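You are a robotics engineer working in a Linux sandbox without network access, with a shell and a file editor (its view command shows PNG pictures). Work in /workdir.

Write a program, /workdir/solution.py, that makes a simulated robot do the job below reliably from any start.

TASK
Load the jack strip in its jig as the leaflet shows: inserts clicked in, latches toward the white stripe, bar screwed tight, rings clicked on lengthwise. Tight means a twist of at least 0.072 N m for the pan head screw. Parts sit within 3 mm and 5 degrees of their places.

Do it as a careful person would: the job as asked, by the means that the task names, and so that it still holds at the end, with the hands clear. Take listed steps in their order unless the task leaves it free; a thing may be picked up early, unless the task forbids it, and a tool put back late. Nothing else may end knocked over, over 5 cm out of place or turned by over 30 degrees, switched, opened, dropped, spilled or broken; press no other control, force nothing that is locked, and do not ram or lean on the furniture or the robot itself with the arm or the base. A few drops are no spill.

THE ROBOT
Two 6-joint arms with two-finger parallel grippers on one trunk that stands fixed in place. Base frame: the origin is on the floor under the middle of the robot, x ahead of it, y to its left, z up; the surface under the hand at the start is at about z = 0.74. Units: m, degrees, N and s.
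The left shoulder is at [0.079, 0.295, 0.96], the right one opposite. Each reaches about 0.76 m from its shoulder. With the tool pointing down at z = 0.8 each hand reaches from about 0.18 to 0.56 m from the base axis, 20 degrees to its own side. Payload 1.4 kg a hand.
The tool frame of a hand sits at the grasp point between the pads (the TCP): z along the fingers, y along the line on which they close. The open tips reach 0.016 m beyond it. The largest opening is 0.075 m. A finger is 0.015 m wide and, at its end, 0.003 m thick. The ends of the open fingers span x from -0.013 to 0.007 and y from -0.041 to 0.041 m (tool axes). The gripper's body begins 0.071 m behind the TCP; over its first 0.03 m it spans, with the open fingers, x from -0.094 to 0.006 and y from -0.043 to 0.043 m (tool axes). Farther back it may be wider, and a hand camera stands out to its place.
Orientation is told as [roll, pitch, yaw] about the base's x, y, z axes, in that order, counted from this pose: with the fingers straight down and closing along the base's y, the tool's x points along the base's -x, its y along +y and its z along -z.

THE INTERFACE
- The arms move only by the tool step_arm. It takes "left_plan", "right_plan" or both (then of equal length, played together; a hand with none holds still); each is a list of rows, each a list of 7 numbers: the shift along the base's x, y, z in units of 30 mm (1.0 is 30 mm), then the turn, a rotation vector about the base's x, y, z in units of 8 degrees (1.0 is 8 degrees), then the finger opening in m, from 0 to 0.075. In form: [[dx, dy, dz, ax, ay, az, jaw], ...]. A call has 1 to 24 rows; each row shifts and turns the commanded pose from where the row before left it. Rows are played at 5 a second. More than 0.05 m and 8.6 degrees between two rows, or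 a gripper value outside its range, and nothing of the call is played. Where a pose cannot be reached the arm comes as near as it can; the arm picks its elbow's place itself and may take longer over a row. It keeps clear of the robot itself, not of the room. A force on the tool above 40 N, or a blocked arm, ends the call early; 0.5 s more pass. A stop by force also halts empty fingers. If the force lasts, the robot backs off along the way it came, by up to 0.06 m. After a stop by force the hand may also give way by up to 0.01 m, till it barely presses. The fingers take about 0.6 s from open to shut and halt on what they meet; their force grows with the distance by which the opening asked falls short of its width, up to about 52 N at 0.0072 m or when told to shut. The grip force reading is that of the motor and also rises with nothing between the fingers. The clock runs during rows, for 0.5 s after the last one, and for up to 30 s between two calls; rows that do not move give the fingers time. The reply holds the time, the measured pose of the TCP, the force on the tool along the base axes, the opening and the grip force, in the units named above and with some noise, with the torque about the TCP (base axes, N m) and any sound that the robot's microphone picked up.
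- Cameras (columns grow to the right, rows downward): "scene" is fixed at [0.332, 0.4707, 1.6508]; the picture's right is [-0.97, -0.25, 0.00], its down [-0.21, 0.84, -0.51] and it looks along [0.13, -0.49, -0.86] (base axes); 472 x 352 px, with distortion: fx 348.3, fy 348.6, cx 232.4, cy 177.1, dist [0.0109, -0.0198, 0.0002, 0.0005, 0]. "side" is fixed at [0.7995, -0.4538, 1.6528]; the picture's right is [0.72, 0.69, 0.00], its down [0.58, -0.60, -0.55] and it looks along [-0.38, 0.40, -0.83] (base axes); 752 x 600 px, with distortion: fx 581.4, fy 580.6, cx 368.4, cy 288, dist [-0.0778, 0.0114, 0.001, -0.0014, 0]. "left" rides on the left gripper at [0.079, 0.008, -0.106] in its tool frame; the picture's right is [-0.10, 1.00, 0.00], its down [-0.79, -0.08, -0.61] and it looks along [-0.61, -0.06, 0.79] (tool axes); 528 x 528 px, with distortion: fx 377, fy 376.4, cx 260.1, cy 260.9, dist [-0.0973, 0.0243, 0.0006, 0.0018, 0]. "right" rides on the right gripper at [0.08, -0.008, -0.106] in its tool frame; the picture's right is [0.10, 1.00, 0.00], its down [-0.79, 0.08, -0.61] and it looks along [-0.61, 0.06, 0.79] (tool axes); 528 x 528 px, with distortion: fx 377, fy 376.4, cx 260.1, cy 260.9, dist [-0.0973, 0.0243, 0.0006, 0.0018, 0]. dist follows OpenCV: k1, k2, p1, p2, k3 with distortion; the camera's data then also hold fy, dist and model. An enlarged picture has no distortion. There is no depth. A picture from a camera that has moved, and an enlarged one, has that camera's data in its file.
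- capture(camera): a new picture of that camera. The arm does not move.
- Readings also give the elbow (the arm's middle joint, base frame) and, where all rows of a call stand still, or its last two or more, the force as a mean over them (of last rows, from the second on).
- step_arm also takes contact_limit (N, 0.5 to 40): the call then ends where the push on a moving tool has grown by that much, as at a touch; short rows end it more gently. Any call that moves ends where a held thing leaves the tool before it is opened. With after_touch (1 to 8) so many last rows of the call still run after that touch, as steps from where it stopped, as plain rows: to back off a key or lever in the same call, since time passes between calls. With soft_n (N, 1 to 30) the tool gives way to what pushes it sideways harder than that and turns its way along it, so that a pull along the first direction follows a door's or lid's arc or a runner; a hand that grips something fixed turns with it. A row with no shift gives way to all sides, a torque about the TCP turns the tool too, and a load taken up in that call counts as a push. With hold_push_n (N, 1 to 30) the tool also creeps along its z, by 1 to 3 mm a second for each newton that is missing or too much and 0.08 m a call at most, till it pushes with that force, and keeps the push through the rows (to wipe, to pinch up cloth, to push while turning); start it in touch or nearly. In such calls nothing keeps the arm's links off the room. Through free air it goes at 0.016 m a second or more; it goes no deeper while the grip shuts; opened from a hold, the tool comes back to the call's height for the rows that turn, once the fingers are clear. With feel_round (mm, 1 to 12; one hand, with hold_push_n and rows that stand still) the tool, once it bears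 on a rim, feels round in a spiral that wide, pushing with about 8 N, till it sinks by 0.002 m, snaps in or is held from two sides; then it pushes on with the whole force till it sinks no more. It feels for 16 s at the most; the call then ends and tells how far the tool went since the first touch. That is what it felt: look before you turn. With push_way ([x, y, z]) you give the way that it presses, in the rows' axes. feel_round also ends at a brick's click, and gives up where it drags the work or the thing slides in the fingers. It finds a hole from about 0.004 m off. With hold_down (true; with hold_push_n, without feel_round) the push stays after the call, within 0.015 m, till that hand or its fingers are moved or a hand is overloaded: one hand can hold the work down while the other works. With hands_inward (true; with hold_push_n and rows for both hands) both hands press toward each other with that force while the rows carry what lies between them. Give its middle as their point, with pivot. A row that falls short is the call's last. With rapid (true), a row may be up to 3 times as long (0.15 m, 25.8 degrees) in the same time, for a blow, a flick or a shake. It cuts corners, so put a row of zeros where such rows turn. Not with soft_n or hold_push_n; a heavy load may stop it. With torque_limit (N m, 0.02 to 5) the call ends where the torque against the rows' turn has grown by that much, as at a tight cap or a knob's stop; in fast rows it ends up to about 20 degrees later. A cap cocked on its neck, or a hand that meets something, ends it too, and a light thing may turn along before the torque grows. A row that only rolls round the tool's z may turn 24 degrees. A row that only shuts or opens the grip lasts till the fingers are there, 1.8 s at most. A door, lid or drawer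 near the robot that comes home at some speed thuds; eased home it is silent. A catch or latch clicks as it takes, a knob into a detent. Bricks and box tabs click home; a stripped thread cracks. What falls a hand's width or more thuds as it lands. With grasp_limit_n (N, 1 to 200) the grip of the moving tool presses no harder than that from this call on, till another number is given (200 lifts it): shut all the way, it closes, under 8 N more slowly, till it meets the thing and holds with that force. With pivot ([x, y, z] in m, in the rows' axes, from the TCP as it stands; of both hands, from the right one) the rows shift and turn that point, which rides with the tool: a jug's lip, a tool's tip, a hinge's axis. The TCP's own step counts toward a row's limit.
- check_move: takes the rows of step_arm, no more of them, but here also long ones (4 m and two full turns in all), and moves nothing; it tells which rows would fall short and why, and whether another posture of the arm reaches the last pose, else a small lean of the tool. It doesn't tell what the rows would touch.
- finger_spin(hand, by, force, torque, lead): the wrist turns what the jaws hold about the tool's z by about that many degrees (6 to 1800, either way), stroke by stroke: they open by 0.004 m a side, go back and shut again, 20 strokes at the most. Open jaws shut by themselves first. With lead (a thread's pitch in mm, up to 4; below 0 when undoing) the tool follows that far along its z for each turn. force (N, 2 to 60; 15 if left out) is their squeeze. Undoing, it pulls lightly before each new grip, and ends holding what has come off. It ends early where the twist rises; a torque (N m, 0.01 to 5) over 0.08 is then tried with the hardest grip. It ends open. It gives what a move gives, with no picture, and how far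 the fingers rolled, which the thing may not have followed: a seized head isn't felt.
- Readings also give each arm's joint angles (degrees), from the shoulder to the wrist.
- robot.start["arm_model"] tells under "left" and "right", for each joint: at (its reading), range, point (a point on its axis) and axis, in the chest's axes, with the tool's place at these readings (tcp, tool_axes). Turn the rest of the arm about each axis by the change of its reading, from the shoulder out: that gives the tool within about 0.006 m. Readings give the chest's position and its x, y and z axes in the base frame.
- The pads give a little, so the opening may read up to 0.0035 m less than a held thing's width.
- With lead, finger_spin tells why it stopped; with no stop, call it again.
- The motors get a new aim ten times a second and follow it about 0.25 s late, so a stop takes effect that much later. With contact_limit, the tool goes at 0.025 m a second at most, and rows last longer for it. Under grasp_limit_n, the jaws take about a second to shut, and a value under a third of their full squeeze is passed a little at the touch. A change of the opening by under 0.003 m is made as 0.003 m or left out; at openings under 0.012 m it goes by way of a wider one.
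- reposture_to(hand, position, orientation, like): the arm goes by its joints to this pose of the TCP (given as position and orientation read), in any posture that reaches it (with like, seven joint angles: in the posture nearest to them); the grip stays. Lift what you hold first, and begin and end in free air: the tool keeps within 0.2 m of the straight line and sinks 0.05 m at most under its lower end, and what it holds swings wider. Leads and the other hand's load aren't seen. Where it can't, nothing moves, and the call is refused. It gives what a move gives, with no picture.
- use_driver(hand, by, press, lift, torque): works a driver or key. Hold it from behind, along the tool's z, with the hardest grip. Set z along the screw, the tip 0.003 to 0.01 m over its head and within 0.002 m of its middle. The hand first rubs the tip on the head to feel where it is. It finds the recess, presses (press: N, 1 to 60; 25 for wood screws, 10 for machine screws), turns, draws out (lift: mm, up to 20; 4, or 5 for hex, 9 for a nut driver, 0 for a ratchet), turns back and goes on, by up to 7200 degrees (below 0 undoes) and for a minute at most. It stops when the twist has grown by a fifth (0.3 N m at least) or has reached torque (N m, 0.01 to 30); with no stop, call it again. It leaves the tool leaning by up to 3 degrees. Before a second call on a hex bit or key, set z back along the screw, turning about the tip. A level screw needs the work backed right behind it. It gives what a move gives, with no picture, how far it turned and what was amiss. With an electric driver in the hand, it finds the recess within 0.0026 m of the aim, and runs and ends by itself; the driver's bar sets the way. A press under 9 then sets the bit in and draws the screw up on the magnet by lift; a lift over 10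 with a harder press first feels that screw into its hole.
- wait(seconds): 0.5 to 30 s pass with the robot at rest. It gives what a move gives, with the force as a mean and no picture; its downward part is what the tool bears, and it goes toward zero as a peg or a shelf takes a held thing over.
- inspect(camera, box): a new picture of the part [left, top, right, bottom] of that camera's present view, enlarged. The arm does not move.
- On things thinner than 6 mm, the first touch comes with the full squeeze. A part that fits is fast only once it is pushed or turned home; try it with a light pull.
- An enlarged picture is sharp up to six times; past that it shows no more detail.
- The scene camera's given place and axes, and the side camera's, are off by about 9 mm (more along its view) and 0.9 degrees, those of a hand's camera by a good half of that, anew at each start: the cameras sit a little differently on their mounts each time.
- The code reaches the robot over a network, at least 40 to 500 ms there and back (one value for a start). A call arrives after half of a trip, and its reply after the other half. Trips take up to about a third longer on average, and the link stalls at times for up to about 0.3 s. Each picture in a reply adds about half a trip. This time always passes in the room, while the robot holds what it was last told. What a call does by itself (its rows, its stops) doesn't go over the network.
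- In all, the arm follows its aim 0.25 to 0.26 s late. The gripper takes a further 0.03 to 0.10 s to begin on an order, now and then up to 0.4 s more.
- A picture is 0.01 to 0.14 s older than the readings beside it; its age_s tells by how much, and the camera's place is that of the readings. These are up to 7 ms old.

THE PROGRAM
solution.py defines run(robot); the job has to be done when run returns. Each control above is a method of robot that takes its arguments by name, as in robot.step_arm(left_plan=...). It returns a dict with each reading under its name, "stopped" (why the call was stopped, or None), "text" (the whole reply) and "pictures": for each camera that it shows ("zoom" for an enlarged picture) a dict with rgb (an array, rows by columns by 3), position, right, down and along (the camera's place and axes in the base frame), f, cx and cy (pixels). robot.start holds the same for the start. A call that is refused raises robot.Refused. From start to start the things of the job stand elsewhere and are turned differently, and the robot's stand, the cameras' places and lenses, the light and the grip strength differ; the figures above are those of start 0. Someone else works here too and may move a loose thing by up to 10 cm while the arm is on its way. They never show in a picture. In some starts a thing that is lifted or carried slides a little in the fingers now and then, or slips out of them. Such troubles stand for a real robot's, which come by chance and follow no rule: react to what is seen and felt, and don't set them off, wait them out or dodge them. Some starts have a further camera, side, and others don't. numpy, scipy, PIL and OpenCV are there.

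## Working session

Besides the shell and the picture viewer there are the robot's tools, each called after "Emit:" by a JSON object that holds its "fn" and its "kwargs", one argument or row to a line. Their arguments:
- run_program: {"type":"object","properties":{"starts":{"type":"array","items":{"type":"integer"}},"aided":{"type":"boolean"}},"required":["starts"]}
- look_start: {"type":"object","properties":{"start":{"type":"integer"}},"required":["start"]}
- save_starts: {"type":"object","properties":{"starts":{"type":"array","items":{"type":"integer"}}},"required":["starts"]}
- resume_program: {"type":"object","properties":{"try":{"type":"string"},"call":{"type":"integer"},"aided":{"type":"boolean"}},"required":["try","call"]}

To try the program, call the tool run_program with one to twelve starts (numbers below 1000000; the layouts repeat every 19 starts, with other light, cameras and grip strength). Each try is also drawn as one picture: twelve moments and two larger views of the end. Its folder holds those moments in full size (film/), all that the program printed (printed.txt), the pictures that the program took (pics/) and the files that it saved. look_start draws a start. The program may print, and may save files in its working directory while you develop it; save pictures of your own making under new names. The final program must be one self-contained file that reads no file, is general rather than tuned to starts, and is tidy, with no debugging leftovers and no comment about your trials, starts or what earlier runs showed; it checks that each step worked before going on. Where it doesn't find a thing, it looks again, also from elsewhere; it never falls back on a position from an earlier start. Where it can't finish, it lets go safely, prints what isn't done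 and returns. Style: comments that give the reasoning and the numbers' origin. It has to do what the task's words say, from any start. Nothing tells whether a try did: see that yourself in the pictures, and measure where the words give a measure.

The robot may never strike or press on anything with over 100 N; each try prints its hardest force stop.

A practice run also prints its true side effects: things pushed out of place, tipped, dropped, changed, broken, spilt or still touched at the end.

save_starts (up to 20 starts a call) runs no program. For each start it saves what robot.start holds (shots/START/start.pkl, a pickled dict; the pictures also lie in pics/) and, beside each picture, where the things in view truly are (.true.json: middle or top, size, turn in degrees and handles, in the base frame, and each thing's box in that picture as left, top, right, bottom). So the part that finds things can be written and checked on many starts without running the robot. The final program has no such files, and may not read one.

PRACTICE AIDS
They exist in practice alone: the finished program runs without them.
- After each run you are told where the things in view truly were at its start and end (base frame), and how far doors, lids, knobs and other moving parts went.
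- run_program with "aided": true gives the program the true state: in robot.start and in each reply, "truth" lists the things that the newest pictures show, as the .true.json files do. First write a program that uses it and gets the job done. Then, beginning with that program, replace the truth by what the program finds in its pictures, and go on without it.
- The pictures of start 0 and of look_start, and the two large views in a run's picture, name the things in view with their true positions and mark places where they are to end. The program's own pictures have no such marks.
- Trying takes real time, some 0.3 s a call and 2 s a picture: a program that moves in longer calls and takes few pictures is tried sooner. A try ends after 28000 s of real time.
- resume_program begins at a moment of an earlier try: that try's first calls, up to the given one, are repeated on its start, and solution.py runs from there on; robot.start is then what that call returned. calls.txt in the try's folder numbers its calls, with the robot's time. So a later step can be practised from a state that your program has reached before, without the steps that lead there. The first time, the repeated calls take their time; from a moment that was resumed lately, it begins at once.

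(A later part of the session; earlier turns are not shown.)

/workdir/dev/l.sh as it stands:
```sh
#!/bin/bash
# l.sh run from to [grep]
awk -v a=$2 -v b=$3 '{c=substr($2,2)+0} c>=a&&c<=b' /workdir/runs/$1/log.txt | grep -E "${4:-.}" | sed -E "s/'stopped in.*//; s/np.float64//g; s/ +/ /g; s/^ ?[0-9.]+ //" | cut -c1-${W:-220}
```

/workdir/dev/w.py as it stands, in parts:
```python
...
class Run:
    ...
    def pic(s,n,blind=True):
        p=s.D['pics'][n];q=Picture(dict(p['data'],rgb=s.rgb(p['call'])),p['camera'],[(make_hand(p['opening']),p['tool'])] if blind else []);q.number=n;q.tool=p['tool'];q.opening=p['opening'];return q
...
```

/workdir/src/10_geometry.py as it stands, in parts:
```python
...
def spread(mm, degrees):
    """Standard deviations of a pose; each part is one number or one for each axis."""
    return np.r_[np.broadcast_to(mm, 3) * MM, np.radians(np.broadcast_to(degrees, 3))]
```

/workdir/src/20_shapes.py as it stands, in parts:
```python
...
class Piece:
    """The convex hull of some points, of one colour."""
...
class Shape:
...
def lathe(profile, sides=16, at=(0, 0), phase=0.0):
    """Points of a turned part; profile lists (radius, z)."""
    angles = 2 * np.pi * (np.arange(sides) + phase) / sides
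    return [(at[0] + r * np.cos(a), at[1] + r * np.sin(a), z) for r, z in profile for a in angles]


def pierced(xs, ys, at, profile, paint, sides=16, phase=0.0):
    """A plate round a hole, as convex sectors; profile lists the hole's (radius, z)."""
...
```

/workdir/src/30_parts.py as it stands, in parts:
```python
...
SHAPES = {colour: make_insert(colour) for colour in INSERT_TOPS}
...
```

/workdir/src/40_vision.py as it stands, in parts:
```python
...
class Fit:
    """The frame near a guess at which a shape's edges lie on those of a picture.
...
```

View /workdir/pics/m.png

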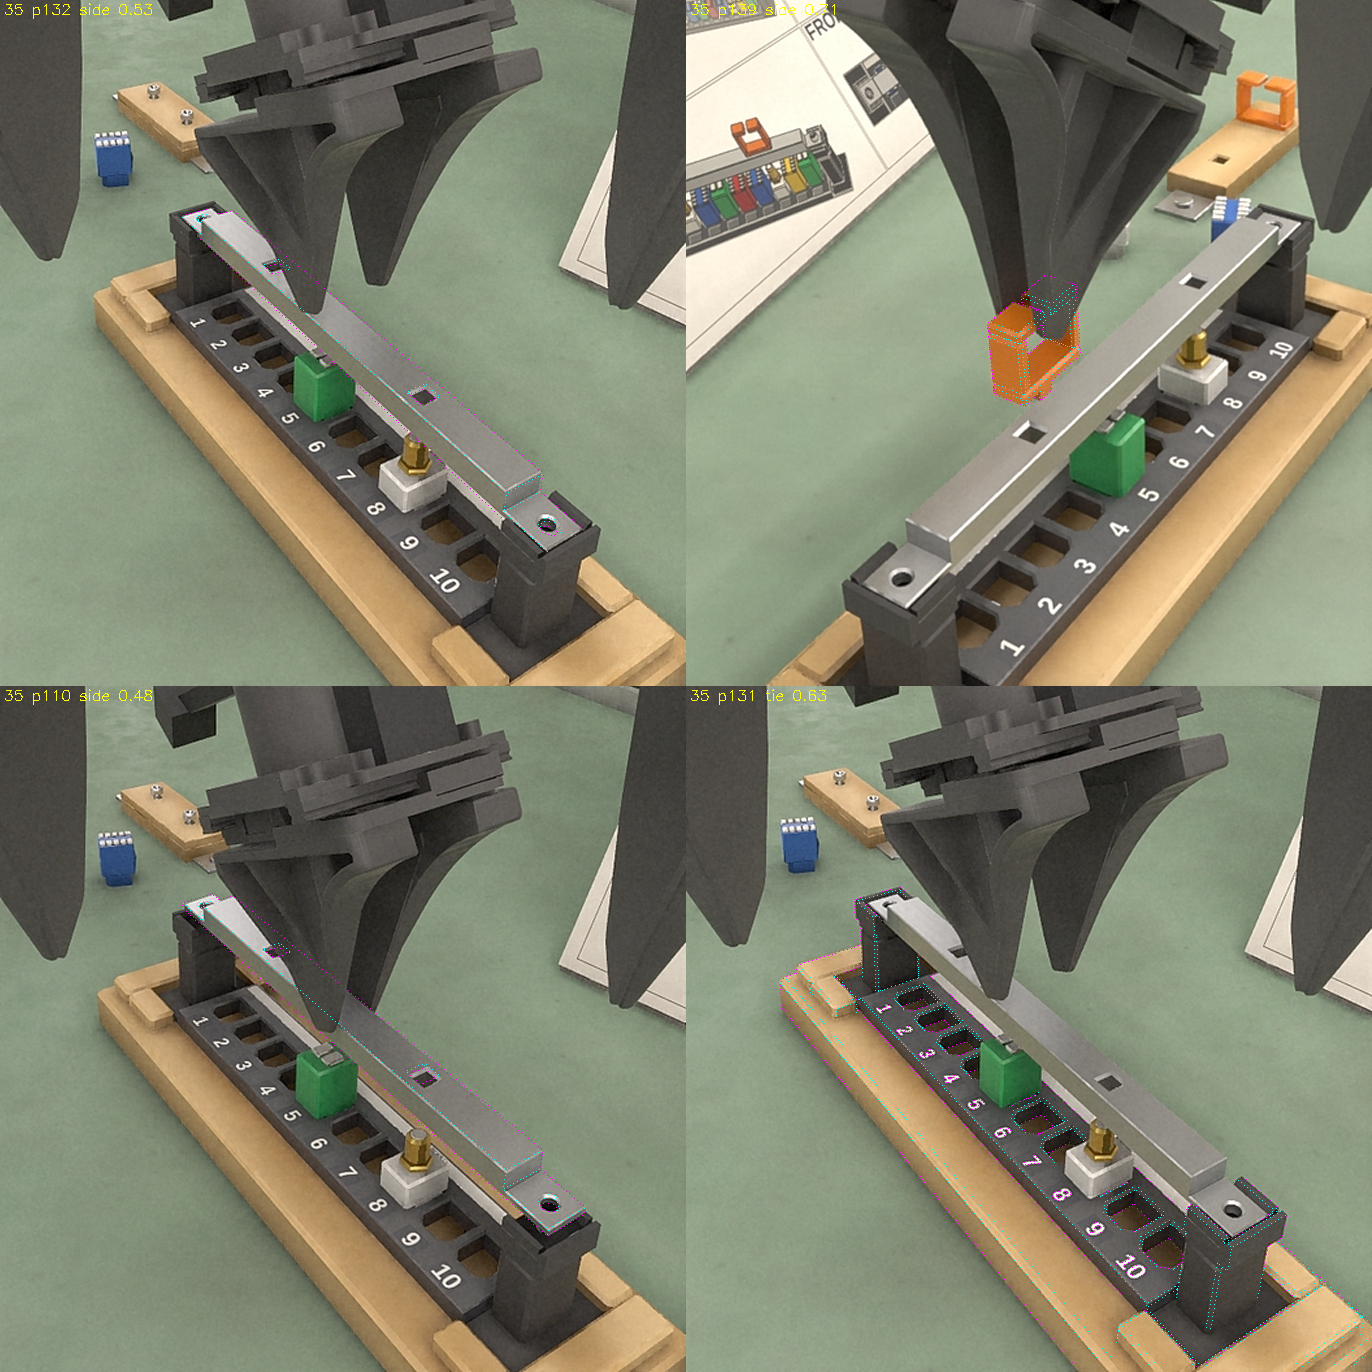

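```bash
cd /workdir && cat src/40_vision.py && sed -n 1,32p src/30_parts.py
```

```text
# ---------------------------------------------------------------------------
# Fitting shapes to pictures by their edges
# ---------------------------------------------------------------------------

def tones(rgb):
    """Log brightness and two log colour ratios: differences in them survive a change of light."""
    r, g, b = np.moveaxis(np.log(np.asarray(rgb, np.float32) + 20), -1, 0)   # 20 tames dark grain
    return np.stack([(r + g + b) / 3, r - g, (r + g) / 2 - b], -1).astype(np.float32)


PAINT_TONES = tones(list(COLOURS.values()))


class Picture:
    """A picture without distortion, its camera's frame, and the (shape, frame) of what blocks its view."""

    def __init__(self, data, camera, blinds=()):
        self.rgb, self.f = data["rgb"], data["f"]
        self.centre = np.array([data["cx"], data["cy"]])
        self.size = np.array(self.rgb.shape[1::-1])
        self.tones = tones(cv2.GaussianBlur(self.rgb.astype(np.float32), (0, 0), 0.7))
        self.camera, self.blinds = camera, list(blinds)

    @property
    def eye(self):
        return self.camera[:3, 3]

    def pixels(self, points):
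        seen = carry(inverse(self.camera), points)
        return seen[..., :2] / np.maximum(seen[..., 2:], 1e-3) * self.f + self.centre

    def span(self, point, length):
        """How many pixels a length covers at a point."""
        return length * self.f / np.linalg.norm(point - self.eye)

    def holds(self, pixels):
        return (pixels > 3).all(-1) & (pixels < self.size - 4).all(-1)

    def rays(self, pixels):
        flat = (np.asarray(pixels, float) - self.centre) / self.f
        return unit(np.concatenate([flat, np.ones_like(flat[..., :1])], -1)) @ self.camera[:3, :3].T

    def places(self, pixels, height):
        """Where the rays through pixels cross a level plane."""
        rays = self.rays(pixels)
        return self.eye + rays * (height - self.eye[2]) / np.minimum(rays[..., 2:], -1e-3)

    def sample(self, pixels):
        return cv2.remap(self.tones, pixels.astype(np.float32), None, cv2.INTER_LINEAR,
                         borderMode=cv2.BORDER_REPLICATE)


def cast_all(things, origin, rays):
    """Distance, paint and normal where rays first meet any of the (shape, frame) things."""
    distance, paint, normal = np.full(len(rays), 9.0), np.zeros(len(rays), int), np.zeros((len(rays), 3))
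    for shape, frame in things:
        d, p, n = shape.cast(carry(inverse(frame), origin), rays @ frame[:3, :3])
        first = d < distance
        distance[first], paint[first], normal[first] = d[first], p[first], n[first]
    return distance, paint, normal


class Outline:
    """Points on those edges of a shape that a picture should show, given what else is in view."""

    def __init__(self, picture, shape, frame, others=(), spacing=5.0):
        ends = picture.pixels(carry(frame, shape.edges))
        counts = np.minimum(np.linalg.norm(ends[:, 1] - ends[:, 0], axis=1) / spacing + 0.6, 600).astype(int)
        edge = np.repeat(np.arange(len(counts)), counts)
        share = (np.arange(len(edge)) - (np.cumsum(counts) - counts)[edge] + 0.5) / counts[edge]
        points = shape.edges[edge, 0] + share[:, None] * (shape.edges[edge, 1] - shape.edges[edge, 0])
        seen = carry(frame, points)
        pixels = picture.pixels(seen)
        inside = picture.holds(pixels)
        edge, points, seen, pixels = edge[inside], points[inside], seen[inside], pixels[inside]
        ahead = seen + 1e-4 * unit(shape.edges[edge, 1] - shape.edges[edge, 0]) @ frame[:3, :3].T
        across = unit(picture.pixels(ahead) - pixels)[:, ::-1] * (1, -1)
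        # One ray at the point tells whether it is hidden, one to each side what meets there.
        rays = picture.rays(np.vstack([pixels, pixels - 0.4 * across, pixels + 0.4 * across]))
        distance, paint, normal = cast_all([(shape, frame), *others, *picture.blinds], picture.eye, rays)
        distance, paint, normal = distance.reshape(3, -1), paint.reshape(3, -1), normal.reshape(3, -1, 3)
        border = paint[1] != paint[2]
        crease = (normal[1] * normal[2]).sum(1) < 0.8
        keep = (distance[0] > np.linalg.norm(seen - picture.eye, axis=1) - 0.1 * MM) & (border | crease)
        keep &= (paint != PAINTS.index("unknown")).all(0)
        self.points, self.pixels, self.across = points[keep], pixels[keep], across[keep]
        # A mirroring face may be lighter or darker than its neighbour, but is hardly ever the same.
        shiny, white, steel, table = ((paint[1:, keep] == PAINTS.index(name)).any(0)
                                      for name in ("shiny", "white", "steel", "table"))
        self.border = border[keep] | shiny
        self.either_way = shiny | (table & (white | steel))   # in shadow these two are darker than the table
        self.edge = edge[keep]  #DEV
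        self.change = unit(PAINT_TONES[paint[2, keep]] - PAINT_TONES[paint[1, keep]])

    def evidence(self, slopes, chosen=slice(None)):
        """From 0 to 1: how much colour slopes across the outline (chosen points x places x 3) look like it."""
        strength = np.linalg.norm(slopes, axis=-1)
        agreement = np.einsum("npc,nc->np", slopes, self.change[chosen]) / (strength + 1e-6)
        # A crease shows only as the light happens to fall, so it counts less than a change of colour.
        weight = np.where(self.border[chosen, None], np.clip(0.25 + 1.25 * agreement, 0, 1),
                          0.5 * (slopes[..., 0] / (strength + 1e-6)) ** 2)
        return np.maximum(weight, self.either_way[chosen, None]) * strength / (strength + 0.12)

    def profiles(self, picture, reach):
        """Offsets in pixels across the outline, and the evidence for an edge at each."""
        offsets = np.arange(-reach - 1, reach + 1.01, 0.5)
        line = self.pixels[:, None] + offsets[:, None] * self.across[:, None]
        along = (self.across[:, ::-1] * (1, -1))[:, None]
        values = sum(picture.sample(line + k * along) for k in (-1.5, 0, 1.5)) / 3
        slopes = values[:, 4:] - values[:, :-4]
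        # Only the crest of a slope is an edge: without this a strong edge would be several pixels wide.
        strength = np.linalg.norm(slopes, axis=-1)
        crest = strength / (cv2.dilate(strength, np.ones((1, 7), np.uint8)) + 1e-6)
        return offsets[2:-2], self.evidence(slopes) * crest ** 6


class Fit:
    """The frame near a guess at which a shape's edges lie on those of a picture.

    loose holds the guess's standard deviations along and about the world's axes, or is their
    covariance. score is the mean evidence on the colour borders, weight the inverse covariance
    that the picture alone gives.
    """

    def __init__(self, picture, shape, guess, loose, others=(), reaches=(10, 4), start=None):
        self.frame = guess if start is None else start
        self.score, self.count, self.weight = 0.0, 0, np.zeros((6, 6))
        for reach in reaches:
            self.outline = Outline(picture, shape, self.frame, others)
            if self.outline.border.sum() < 8:
                self.score = 0.0
                return
            self._settle(picture, guess, np.linalg.inv(loose if loose.ndim == 2 else np.diag(loose ** 2)), reach)

    def _settle(self, picture, guess, prior, reach):
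        outline = self.outline
        offsets, evidence = outline.profiles(picture, reach)
        # Each point is drawn to the edges near it; "near" narrows from round to round.
        for width in np.geomspace(reach / 2, 0.7, 12):
            now = ((picture.pixels(carry(self.frame, outline.points)) - outline.pixels) * outline.across).sum(1)
            nearness = np.exp(-0.5 * ((offsets - now[:, None]) / width) ** 2)
            pull = evidence ** 2 * nearness
            total = pull.sum(1) + 1e-9
            miss = pull @ offsets / total - now
            trust = total / (total + 0.3)
            seen = carry(inverse(picture.camera) @ self.frame, outline.points)
            slope = np.c_[outline.across, -(outline.across * seen[:, :2]).sum(1) / seen[:, 2]]
            slope = slope * (picture.f / seen[:, 2:]) @ picture.camera[:3, :3].T
            jacobian = np.c_[slope, np.cross(outline.points @ self.frame[:3, :3].T, slope)]
            # Neighbouring points err together, so each counts as if it were good to 3 widths only.
            weighted = jacobian.T * trust / (3 * width) ** 2
            self.weight = weighted @ jacobian
            step = np.linalg.solve(self.weight + prior, weighted @ miss + prior @ gap(guess, self.frame))
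            self.frame = stepped(self.frame, step)
        self.support = (evidence * np.exp(-0.5 * ((offsets - now[:, None]) / 1.2) ** 2)).max(1)
        self.score = self.support[outline.border].mean()
        self.count = int(outline.border.sum())


def slide(picture, shape, guess, reach, others=()):
    """The guess moved across the line of sight, by up to reach pixels, to where it matches best."""
    outline = Outline(picture, shape, guess, others, spacing=8.0)
    chosen = np.flatnonzero(outline.border)
    if len(chosen) < 8:
        return guess, 0.0
    chosen = chosen[np.linspace(0, len(chosen) - 1, min(len(chosen), 250)).astype(int)]
    stride = max(1.5, reach / 16)
    steps = np.arange(-(reach // stride), reach // stride + 1) * stride
    moves = np.array(list(itertools.product(steps, steps)))
    soft = cv2.GaussianBlur(picture.tones, (0, 0), 0.5 * stride)
    places = outline.pixels[chosen, None] + moves
    side = stride * outline.across[chosen, None]
    before, after = (cv2.remap(soft, (places + k * side).astype(np.float32), None, cv2.INTER_LINEAR,
                               borderMode=cv2.BORDER_REPLICATE) for k in (-1, 1))
    scores = outline.evidence(after - before, chosen).mean(0)
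    middle = outline.pixels[chosen].mean(0)
    old, new = picture.rays([middle, middle + moves[scores.argmax()]])
    distance = np.linalg.norm(carry(guess, outline.points[chosen].mean(0)) - picture.eye)
    return shift(*(new - old) * distance) @ guess, scores.max()


# ---------------------------------------------------------------------------
# The parts. All sizes were measured by fitting these shapes to close-up
# pictures; the ports' pitch sets the scale.
# ---------------------------------------------------------------------------

# The leaflet: the colour for each of the ports 1 to 10, and the order in which they go in.
LOADING = ("blue", "yellow", "white", "blue", "green", "red", "blue", "white", "yellow", "green")
INSERT_ORDER = ("blue", "red", "yellow", "green", "white")

COUNTS = {"bar": 1, "screw": 2, "ring": 2, **{colour: LOADING.count(colour) for colour in LOADING}}
HOLDERS = {"ring holder": ("ring", 5.3), "screw holder": ("screw", 5.5)}   # what stands in it, and how deep

PITCH = 19.5
PORTS = [(4.5 - port) * PITCH for port in range(10)]
POST = 112.0            # from the strip's middle to each screw
POCKET_FLOOR = 35.3     # the bar rests this high above the plate
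NOSE = 7.4              # an insert enters its port this deep
INSERT_TOPS = {"blue": 29.35, "yellow": 29.35, "red": 29.35, "green": 31.5, "white": 19.45}
BAR_HEIGHT, BAR_TAB = 11.0, 3.0
RING_HOLE = 48.6        # from the bar's middle to each ring
SCREW_HEAD, SCREW_SHANK = 4.1, 9.85
HEAD_MIDDLE = (SCREW_SHANK + 2) * MM * Z
THREAD = 34.0           # a screw's tip meets the thread this high above the plate
RING_PEG = 7.0
FINGERTIP = 12.8        # beyond the tool's origin, as pictures show it
PAD = 16.0              # the pads touch this far beyond it, as the robot's description says
WIDE_OPEN = 0.075

# The port numbers as pen strokes, in tenths of a millimetre to the right and upward.
DIGITS = {
    "1": "-17,20 1,29 0,-27 | -17,-27 17,-27",
    "2": "-18,20 -9,28 6,28 14,19 11,6 -15,-17 -21,-27 16,-28",
```

```bash
cd /workdir/dev && cat > t9.py <<'E'
from w import *
def bar(hole=48.6,step=99.7,end=119.4,w=8.05,H=11.0,tab=3.0,sq=3.27,post=112.0):
    square = [(1.414 * half, z) for half, z in ((sq, 0), (sq, H - 1), (sq+1, H))]
    rh = [(3.0, 0), (3.0, tab - 0.7), (3.7, tab)]
    P = []
    for s in (-1, 1):
        P += pierced((-w, w), (s * step, s * end), (0, s * post), rh, "steel", 12)
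        P += pierced((-w, w), (0, s * step), (0, s * hole), square, "steel", 4, 0.5)
        P.append(Piece(lathe(square[:2], 4, (0, s * hole), 0.5), "hole"))
    return Shape(P)
data=[]
for s in (35,37,39,40,42,44):
    R=Run('020_start%d'%s)
    F=[f for f in R.fits if f['kind']=='bar' and f['tag']=='side'][-1:]+[f for f in R.fits if f['kind']=='bar' and f['tag']=='bar'][:1]
    for f in F: data.append((s,f['tag'],R.pic(f['pic']),f['frame'],[(SHAPES[a],b) for a,b in f['others']]))
def ev(**k):
    S=bar(**k);fs=[Fit(p,S,T,spread(2,1),o,(6,3)) for s,t,p,T,o in data]
    sc=np.array([f.outline and f.support.mean() for f in fs])
    print(k,'side %.4f top %.4f'%(sc[0::2].mean(),sc[1::2].mean()),'y',np.array([f.frame[1,3]*1e3 for f in fs[0::2]]).round(1),'z',np.array([f.frame[2,3]*1e3 for f in fs[0::2]]).round(1))
base=eval(sys.argv[1])
for name,vals in eval(sys.argv[2]).items():
    for v in vals: ev(**{**base,name:v})
E
time python3 t9.py "{}" "dict(hole=[48.6,49.4,50,50.4,50.8,51.4])"; grep -h "TRUE cable supp" ../runs/020_start{35,37,39,40,42,44}/log.txt | grep 0.809 | awk '{print $2,$7,$8,$9}' | tr '\n' ';'
```

```text
{'hole': 48.6} side 0.3804 top 0.4530 y [-0.4  0.5 -0.  -0.6  0.3 -0.6] z [34.7 34.3 34.5 34.7 34.8 34.9]
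{'hole': 49.4} side 0.3966 top 0.4710 y [-0.2  0.5  0.3 -0.5  0.3 -0.6] z [35.  34.6 34.8 35.  35.1 35.4]
{'hole': 50} side 0.3972 top 0.4765 y [-0.2  0.5  0.1 -0.4  0.2 -0.5] z [35.2 34.8 35.1 35.  35.3 35.5]
{'hole': 50.4} side 0.3932 top 0.4720 y [-0.2  0.8  0.5 -0.2  0.5 -0.4] z [35.3 34.7 35.  35.2 35.3 35.6]
{'hole': 50.8} side 0.3833 top 0.4621 y [ 0.1  0.6  0.1 -0.1  0.5 -0.1] z [35.3 34.9 35.4 35.2 35.4 35.6]
{'hole': 51.4} side 0.3678 top 0.4473 y [ 0.   0.5  0.2  0.2  0.5 -0.2] z [35.6 34.4 35.7 35.4 35.6 35.9]
c252 [0.506, -0.001, 0.809];c325 [0.506, 0.001, 0.809];c371 [0.505, 0.0, 0.809];c378 [0.505, 0.001, 0.809];c304 [0.505, 0.001, 0.809];c438 [0.505, 0.001, 0.809];c422 [0.505, 0.001, 0.809];
real	0m4.071s
user	0m3.430s
sys	0m0.251s
```

```bash
cd /workdir/dev && python3 t9.py "dict(hole=50)" "dict(step=[99.3,99.7,100,100.4],end=[118.6,119,119.4,120],w=[7.8,8,8.2],H=[10.5,11,11.5],tab=[2.6,3,3.4],sq=[3.0,3.15,3.3,3.45])"; grep -h "TRUE cable supp" ../runs/020_start44/log.txt | awk '{print $2,$7,$8,$9,$10,$11}' | tr '\n' ';'
```

```text
{'hole': 50, 'step': 99.3} side 0.3959 top 0.4756 y [-0.1  0.6  0.1 -0.2  0.7 -0.4] z [35.2 34.8 35.1 35.1 35.1 35.5]
{'hole': 50, 'step': 99.7} side 0.3972 top 0.4765 y [-0.2  0.5  0.1 -0.4  0.2 -0.5] z [35.2 34.8 35.1 35.  35.3 35.5]
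{'hole': 50, 'step': 100} side 0.4005 top 0.4763 y [-0.2  0.5  0.1 -0.3  0.2 -0.5] z [35.2 34.8 35.1 35.  35.3 35.5]
{'hole': 50, 'step': 100.4} side 0.4012 top 0.4753 y [-0.   0.5  0.2 -0.2  0.3 -0.4] z [35.1 34.8 35.  34.9 35.3 35.4]
{'hole': 50, 'end': 118.6} side 0.3928 top 0.4725 y [ 0.   0.6  0.3 -0.4  0.6 -0.3] z [35.1 34.8 35.  35.2 35.1 35.4]
{'hole': 50, 'end': 119} side 0.3950 top 0.4761 y [ 0.2  0.7 -0.1 -0.6  0.3 -0.6] z [35.  34.7 35.3 35.2 35.3 35.6]
{'hole': 50, 'end': 119.4} side 0.3972 top 0.4765 y [-0.2  0.5  0.1 -0.4  0.2 -0.5] z [35.2 34.8 35.1 35.  35.3 35.5]
{'hole': 50, 'end': 120} side 0.4010 top 0.4727 y [ 0.2  0.6  0.4 -0.2  0.5 -0.1] z [34.9 34.7 34.9 34.9 35.1 35.2]
{'hole': 50, 'w': 7.8} side 0.4109 top 0.4728 y [-0.4  0.2 -0.2 -0.8  0.  -0.7] z [35.5 35.  35.4 35.5 35.5 35.7]
{'hole': 50, 'w': 8} side 0.4015 top 0.4780 y [-0.2  0.5  0.  -0.4  0.1 -0.6] z [35.2 34.8 35.2 35.1 35.3 35.6]
{'hole': 50, 'w': 8.2} side 0.3844 top 0.4682 y [-0.1  0.5  0.1  0.   0.2 -0.5] z [35.1 34.8 35.1 34.8 35.3 35.5]
{'hole': 50, 'H': 10.5} side 0.4098 top 0.4793 y [-0.5  0.3 -0.2 -0.7  0.3 -0.7] z [35.9 35.3 35.8 35.9 35.7 36.1]
{'hole': 50, 'H': 11} side 0.3972 top 0.4765 y [-0.2  0.5  0.1 -0.4  0.2 -0.5] z [35.2 34.8 35.1 35.  35.3 35.5]
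{'hole': 50, 'H': 11.5} side 0.3730 top 0.4685 y [-0.1  0.5  0.2  0.1  0.3 -0.4] z [34.6 34.4 34.6 34.4 34.8 35. ]
{'hole': 50, 'tab': 2.6} side 0.3926 top 0.4766 y [ 0.2  0.5  0.3 -0.1  0.4 -0.2] z [35.  34.8 35.  35.  35.1 35.4]
{'hole': 50, 'tab': 3} side 0.3972 top 0.4765 y [-0.2  0.5  0.1 -0.4  0.2 -0.5] z [35.2 34.8 35.1 35.  35.3 35.5]
{'hole': 50, 'tab': 3.4} side 0.3940 top 0.4734 y [-0.5  0.3 -0.4 -0.5 -0.1 -0.9] z [35.4 34.8 35.4 35.2 35.5 35.7]
{'hole': 50, 'sq': 3.0} side 0.4004 top 0.4785 y [-0.1  0.5  0.  -0.4  0.2 -0.5] z [35.1 34.8 35.2 35.1 35.3 35.5]
{'hole': 50, 'sq': 3.15} side 0.3969 top 0.4784 y [-0.2  0.5  0.1 -0.4  0.2 -0.5] z [35.2 34.8 35.2 35.1 35.3 35.5]
{'hole': 50, 'sq': 3.3} side 0.3982 top 0.4756 y [-0.1  0.5  0.1 -0.3  0.2 -0.5] z [35.2 34.8 35.1 35.  35.3 35.5]
{'hole': 50, 'sq': 3.45} side 0.3920 top 0.4718 y [-0.1  0.4  0.1 -0.3  0.2 -0.4] z [35.1 34.7 35.1 35.  35.3 35.4]
c1 [0.559, 0.192, 0.746] -20.00 0;c191 [0.558, 0.192, 0.764] -20.00 0;c193 [0.502, 0.003, 0.818] -89.00 2;c195 [0.503, 0.003, 0.819] -89.00 2;c197 [0.505, 0.002, 0.819] -90.00 1;c200 [0.505, 0.0, 0.822] -90.00 3;c203 [0.505, 0.0, 0.817] -90.00 3;c204 [0.504, 0.0, 0.817] -90.00 3;c206 [0.506, 0.001, 0.816] -90.00 4;c209 [0.506, -0.001, 0.813] -90.00 5;c212 [0.506, -0.001, 0.812] -90.00 5;c219 [0.505, -0.001, 0.811] -91.00 15;c306 [0.505, -0.001, 0.81] -90.00 1;c307 [0.503, 0.001, 0.828] -90.00 1;c309 [0.503, 0.0, 0.821] -90.00 1;c311 [0.502, 0.0, 0.82] -90.00 1;c313 [0.504, 0.001, 0.819] -90.00 1;c315 [0.503, 0.001, 0.819] -90.00 1;c316 [0.504, 0.001, 0.824] -90.00 3;c317 [0.505, 0.0, 0.824] -90.00 3;c319 [0.504, 0.0, 0.819] -90.00 3;c321 [0.505, 0.0, 0.819] -90.00 3;c322 [0.504, 0.002, 0.814] -90.00 3;c325 [0.505, 0.001, 0.816] -90.00 4;c328 [0.506, 0.0, 0.813] -90.00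 5;c334 [0.506, 0.0, 0.813] -90.00 6;c342 [0.503, 0.002, 0.829] -90.00 5;c343 [0.502, 0.002, 0.829] -90.00 5;c345 [0.503, 0.003, 0.822] -90.00 6;c347 [0.502, 0.003, 0.822] -90.00 6;c349 [0.506, 0.0, 0.823] -90.00 6;c352 [0.505, 0.001, 0.819] -90.00 6;c353 [0.505, 0.001, 0.818] -90.00 6;c355 [0.506, -0.001, 0.817] -90.00 5;c358 [0.506, 0.0, 0.817] -90.00 4;c361 [0.505, -0.001, 0.81] -90.00 4;c365 [0.505, -0.001, 0.81] -90.00 0;c421 [0.505, 0.001, 0.81] -90.00 0;c422 [0.505, 0.001, 0.809] -90.00 0;c424 [0.506, 0.001, 0.81] -90.00 0;
```

```bash
cd /workdir/dev && W=140 ./l.sh 020_start44 208 223 'mv|over|fit|RELE|miss'; echo; W=140 ./l.sh 020_start44 223 369 'take|over|fit (spot|bar)|RELE|TROUB|leaving|HOP'
```

```text
c208 fit tie p111 strip [-0. -0.1 0. -0. 0. -0. ] 0.61 [-0.03 -0.06 0. ]
c208 fit side p112 bar [ -0.2 -0.6 42.9 1. 0.5 179.8] 0.45 [-0.03 -2.16 0.89 0.5 0.71 0.03]
c208 miss [-0.18 -0.56 -0.36 -0.31 0.62 -0.24]
c209 mv l 5 [ 1.7 3.2 59.3] lag [-0.3 0.2 0.3 -0. 0.2 -0.1] F [ 6.2 -3.4 2.9] T [0.11, -0.06, 0.01] jaw 15.20 59.10 
c210 fit tie p113 strip [ 0.1 -1.7 -0.1 -0. 0. 0.1] 0.62 [ 0.08 -1.72 -0.06]
c211 fit tie p115 strip [ 0.1 -0. 0.1 -0. 0. -0. ] 0.60 [0.11 0.01 0.05]
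c211 fit side p116 bar [ 0.9 -0.9 39.5 0.4 0.1 179.7] 0.43 [-0.01 -0.86 0.68 0.4 0.08 0.02]
c211 miss [ 0.9 -0.9 4.17 -0.09 0.26 -0.33]
c211 over [ 0.9 -0.9 4.17 -0.09 0.26 -0.33]
c212 mv l 6 [ 1.3 4.8 59.2] lag [ 0.3 0. 1. -0.1 -0.1 -0.3] F [ 7.1 -4.2 4.3] T [0.13, 0.05, -0.08] jaw 15.20 58.50 
c213 fit tie p117 strip [ 0.2 -0.3 0.7 0. 0. 0.1] 0.62 [ 0.2 -0.34 0.66]
c214 fit tie p119 strip [-0. -0.1 0.1 -0. 0. -0. ] 0.62 [-0.02 -0.08 0.08]
c214 fit side p120 bar [ 0.7 -2. 38.2 -0.1 -0.1 179.7] 0.35 [-0.06 -2.35 0.02 0.23 -0.06 -0.02]
c214 miss [ 0.73 -2. 2.86 0.1 -0.07 -0.33]
c214 over [ 0.73 -2. 2.86 0.1 -0.07 -0.33]
c215 mv l 7 [ 1.4 4. 57.8] lag [ 1.3 -0.8 1.8 -0.1 -0.4 -0.5] F [ 5.7 -3.5 3.8] T [0.1, -0.02, -0.06] jaw 15.20 58.80 
c216 fit tie p121 strip [ 0.4 -1.3 -0.1 0. 0. 0.1] 0.63 [ 0.44 -1.34 -0.14]
c217 fit tie p123 strip [ 0.1 -0.1 0.1 -0. 0. -0. ] 0.63 [ 0.1 -0.07 0.06]
c217 fit side p124 bar [ 0.5 -2.1 37.2 -0. -0. 179.6] 0.46 [-0.07 -2.41 -0.32 0.05 0.29 0. ]
c217 miss [ 0.47 -2.05 1.95 0.01 -0. -0.38]
c217 over [ 0.47 -2.05 1.95 0.01 -0. -0.38]
c218 mv l 2 [ 0.7 3.1 57.1] lag [ 1.1 -0.6 4.3 -0.4 -0.5 -0.5] F [ 6.3 -3.7 8.1] T [0.18, 0.08, -0.02] jaw 15.20 59.40 
c219 mv l 3 [ 0.4 2.7 57.6] lag [ 0.8 -1. 4.8 -0.4 -0.6 -0.6] F [ 1.2 -1.2 1.3] T [0.03, -0.03, 0.02] jaw 28.20 0.00 
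c220 mv l 1 [ 0.8 3.4 57.2] lag [ 1.1 -0.5 1.7 -0.1 -0.3 -0.3] F [-10. 5.4 0.1] T [-0.08, -0.04, -0.09] jaw 28.20 0.10 
c221 mv l 3 [ 0.3 3.9 78.1] lag [ 0.6 0.2 -1.3 0.1 0.1 -0.2] F [-0.8 -0.1 -2.7] T [-0.01, -0.06, 0.01] jaw 28.20 0.10 
c222 mv l 0 [-0.3 3.7 76.5] lag [-0.6 -0.2 -1.6 0. 0.1 -0. ] F [ 4.5 -3.1 1.3] T [0.02, 0.02, -0.02] jaw 28.20 0.00 reset 
c223 fit tie p125 strip [-0.1 -0.2 0.1 -0. 0. -0. ] 0.62 [-0.09 -0.18 0.11]
c223 fit side p126 bar [ 0. -0.2 37.1 -1.1 0.6 -180. ] 0.44 [ 0.02 -0.24 1.76 0.41 0.73 0.02]
c223 RELEASED bar [ 0.02 -0.24 1.76 0.41 0.73 0.02]

c223 RELEASED bar [ 0.02 -0.24 1.76 0.41 0.73 0.02]
c223 TROUBLE an end is not down in its pocket
c270 take bar 2.44 left 16.10 [ -1. -25. -90.]
c274 fit bar p152 bar [ -0.6 -0.9 38.8 1.3 -0.7 179.8] 0.40 [-0.58 -0.63 1.74 0.02 0.08 -0.21]
c277 fit spot p154 bar [ -1.9 -0.3 36.6 1. 1. 179.8] 0.39 [-1.88 -0.02 -0.49 -1.07 -0.1 -0.27]
c277 TROUBLE it is no longer where it was seen
c294 take bar 1.51 left 16.10 [ 0. -20. -90.]
c299 fit bar p159 bar [ 0.6 0.4 36.9 -0. 0.8 178.7] 0.42 [ -2.45 -27.32 10.68 -0.46 0.06 -0.81]
c302 fit spot p160 bar [ -0.9 -1.5 35.6 -0.4 2.3 179.3] 0.46 [-1.49 -1.98 -1.27 -1. -0.26 0.58]
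c308 leaving [(1.1682317923272263), (10.056824143336009)]
c330 over [ 0.9 -1.15 4.12 -0.47 0.86 -0.15]
c333 over [ 0.94 -1.35 3.98 -0.42 0.47 -0.15]
c336 over [ 0.95 -1.23 4. -0.33 0.34 -0.14]
c339 over [ 0.96 -1.26 3.32 -0.72 0.35 -0.1 ]
c339 TROUBLE it missed its pockets
c343 leaving [(8.345618988952715), (14.572690993894584)]
c363 over [-0.27 -1.8 1.41 0.01 0.17 -0.03]
c369 RELEASED bar [-0.02 -1.56 0.9 0.42 -0.28 0.03]
c369 take ring 12.52 right 12.00 [ -0. -35. -0.]
```

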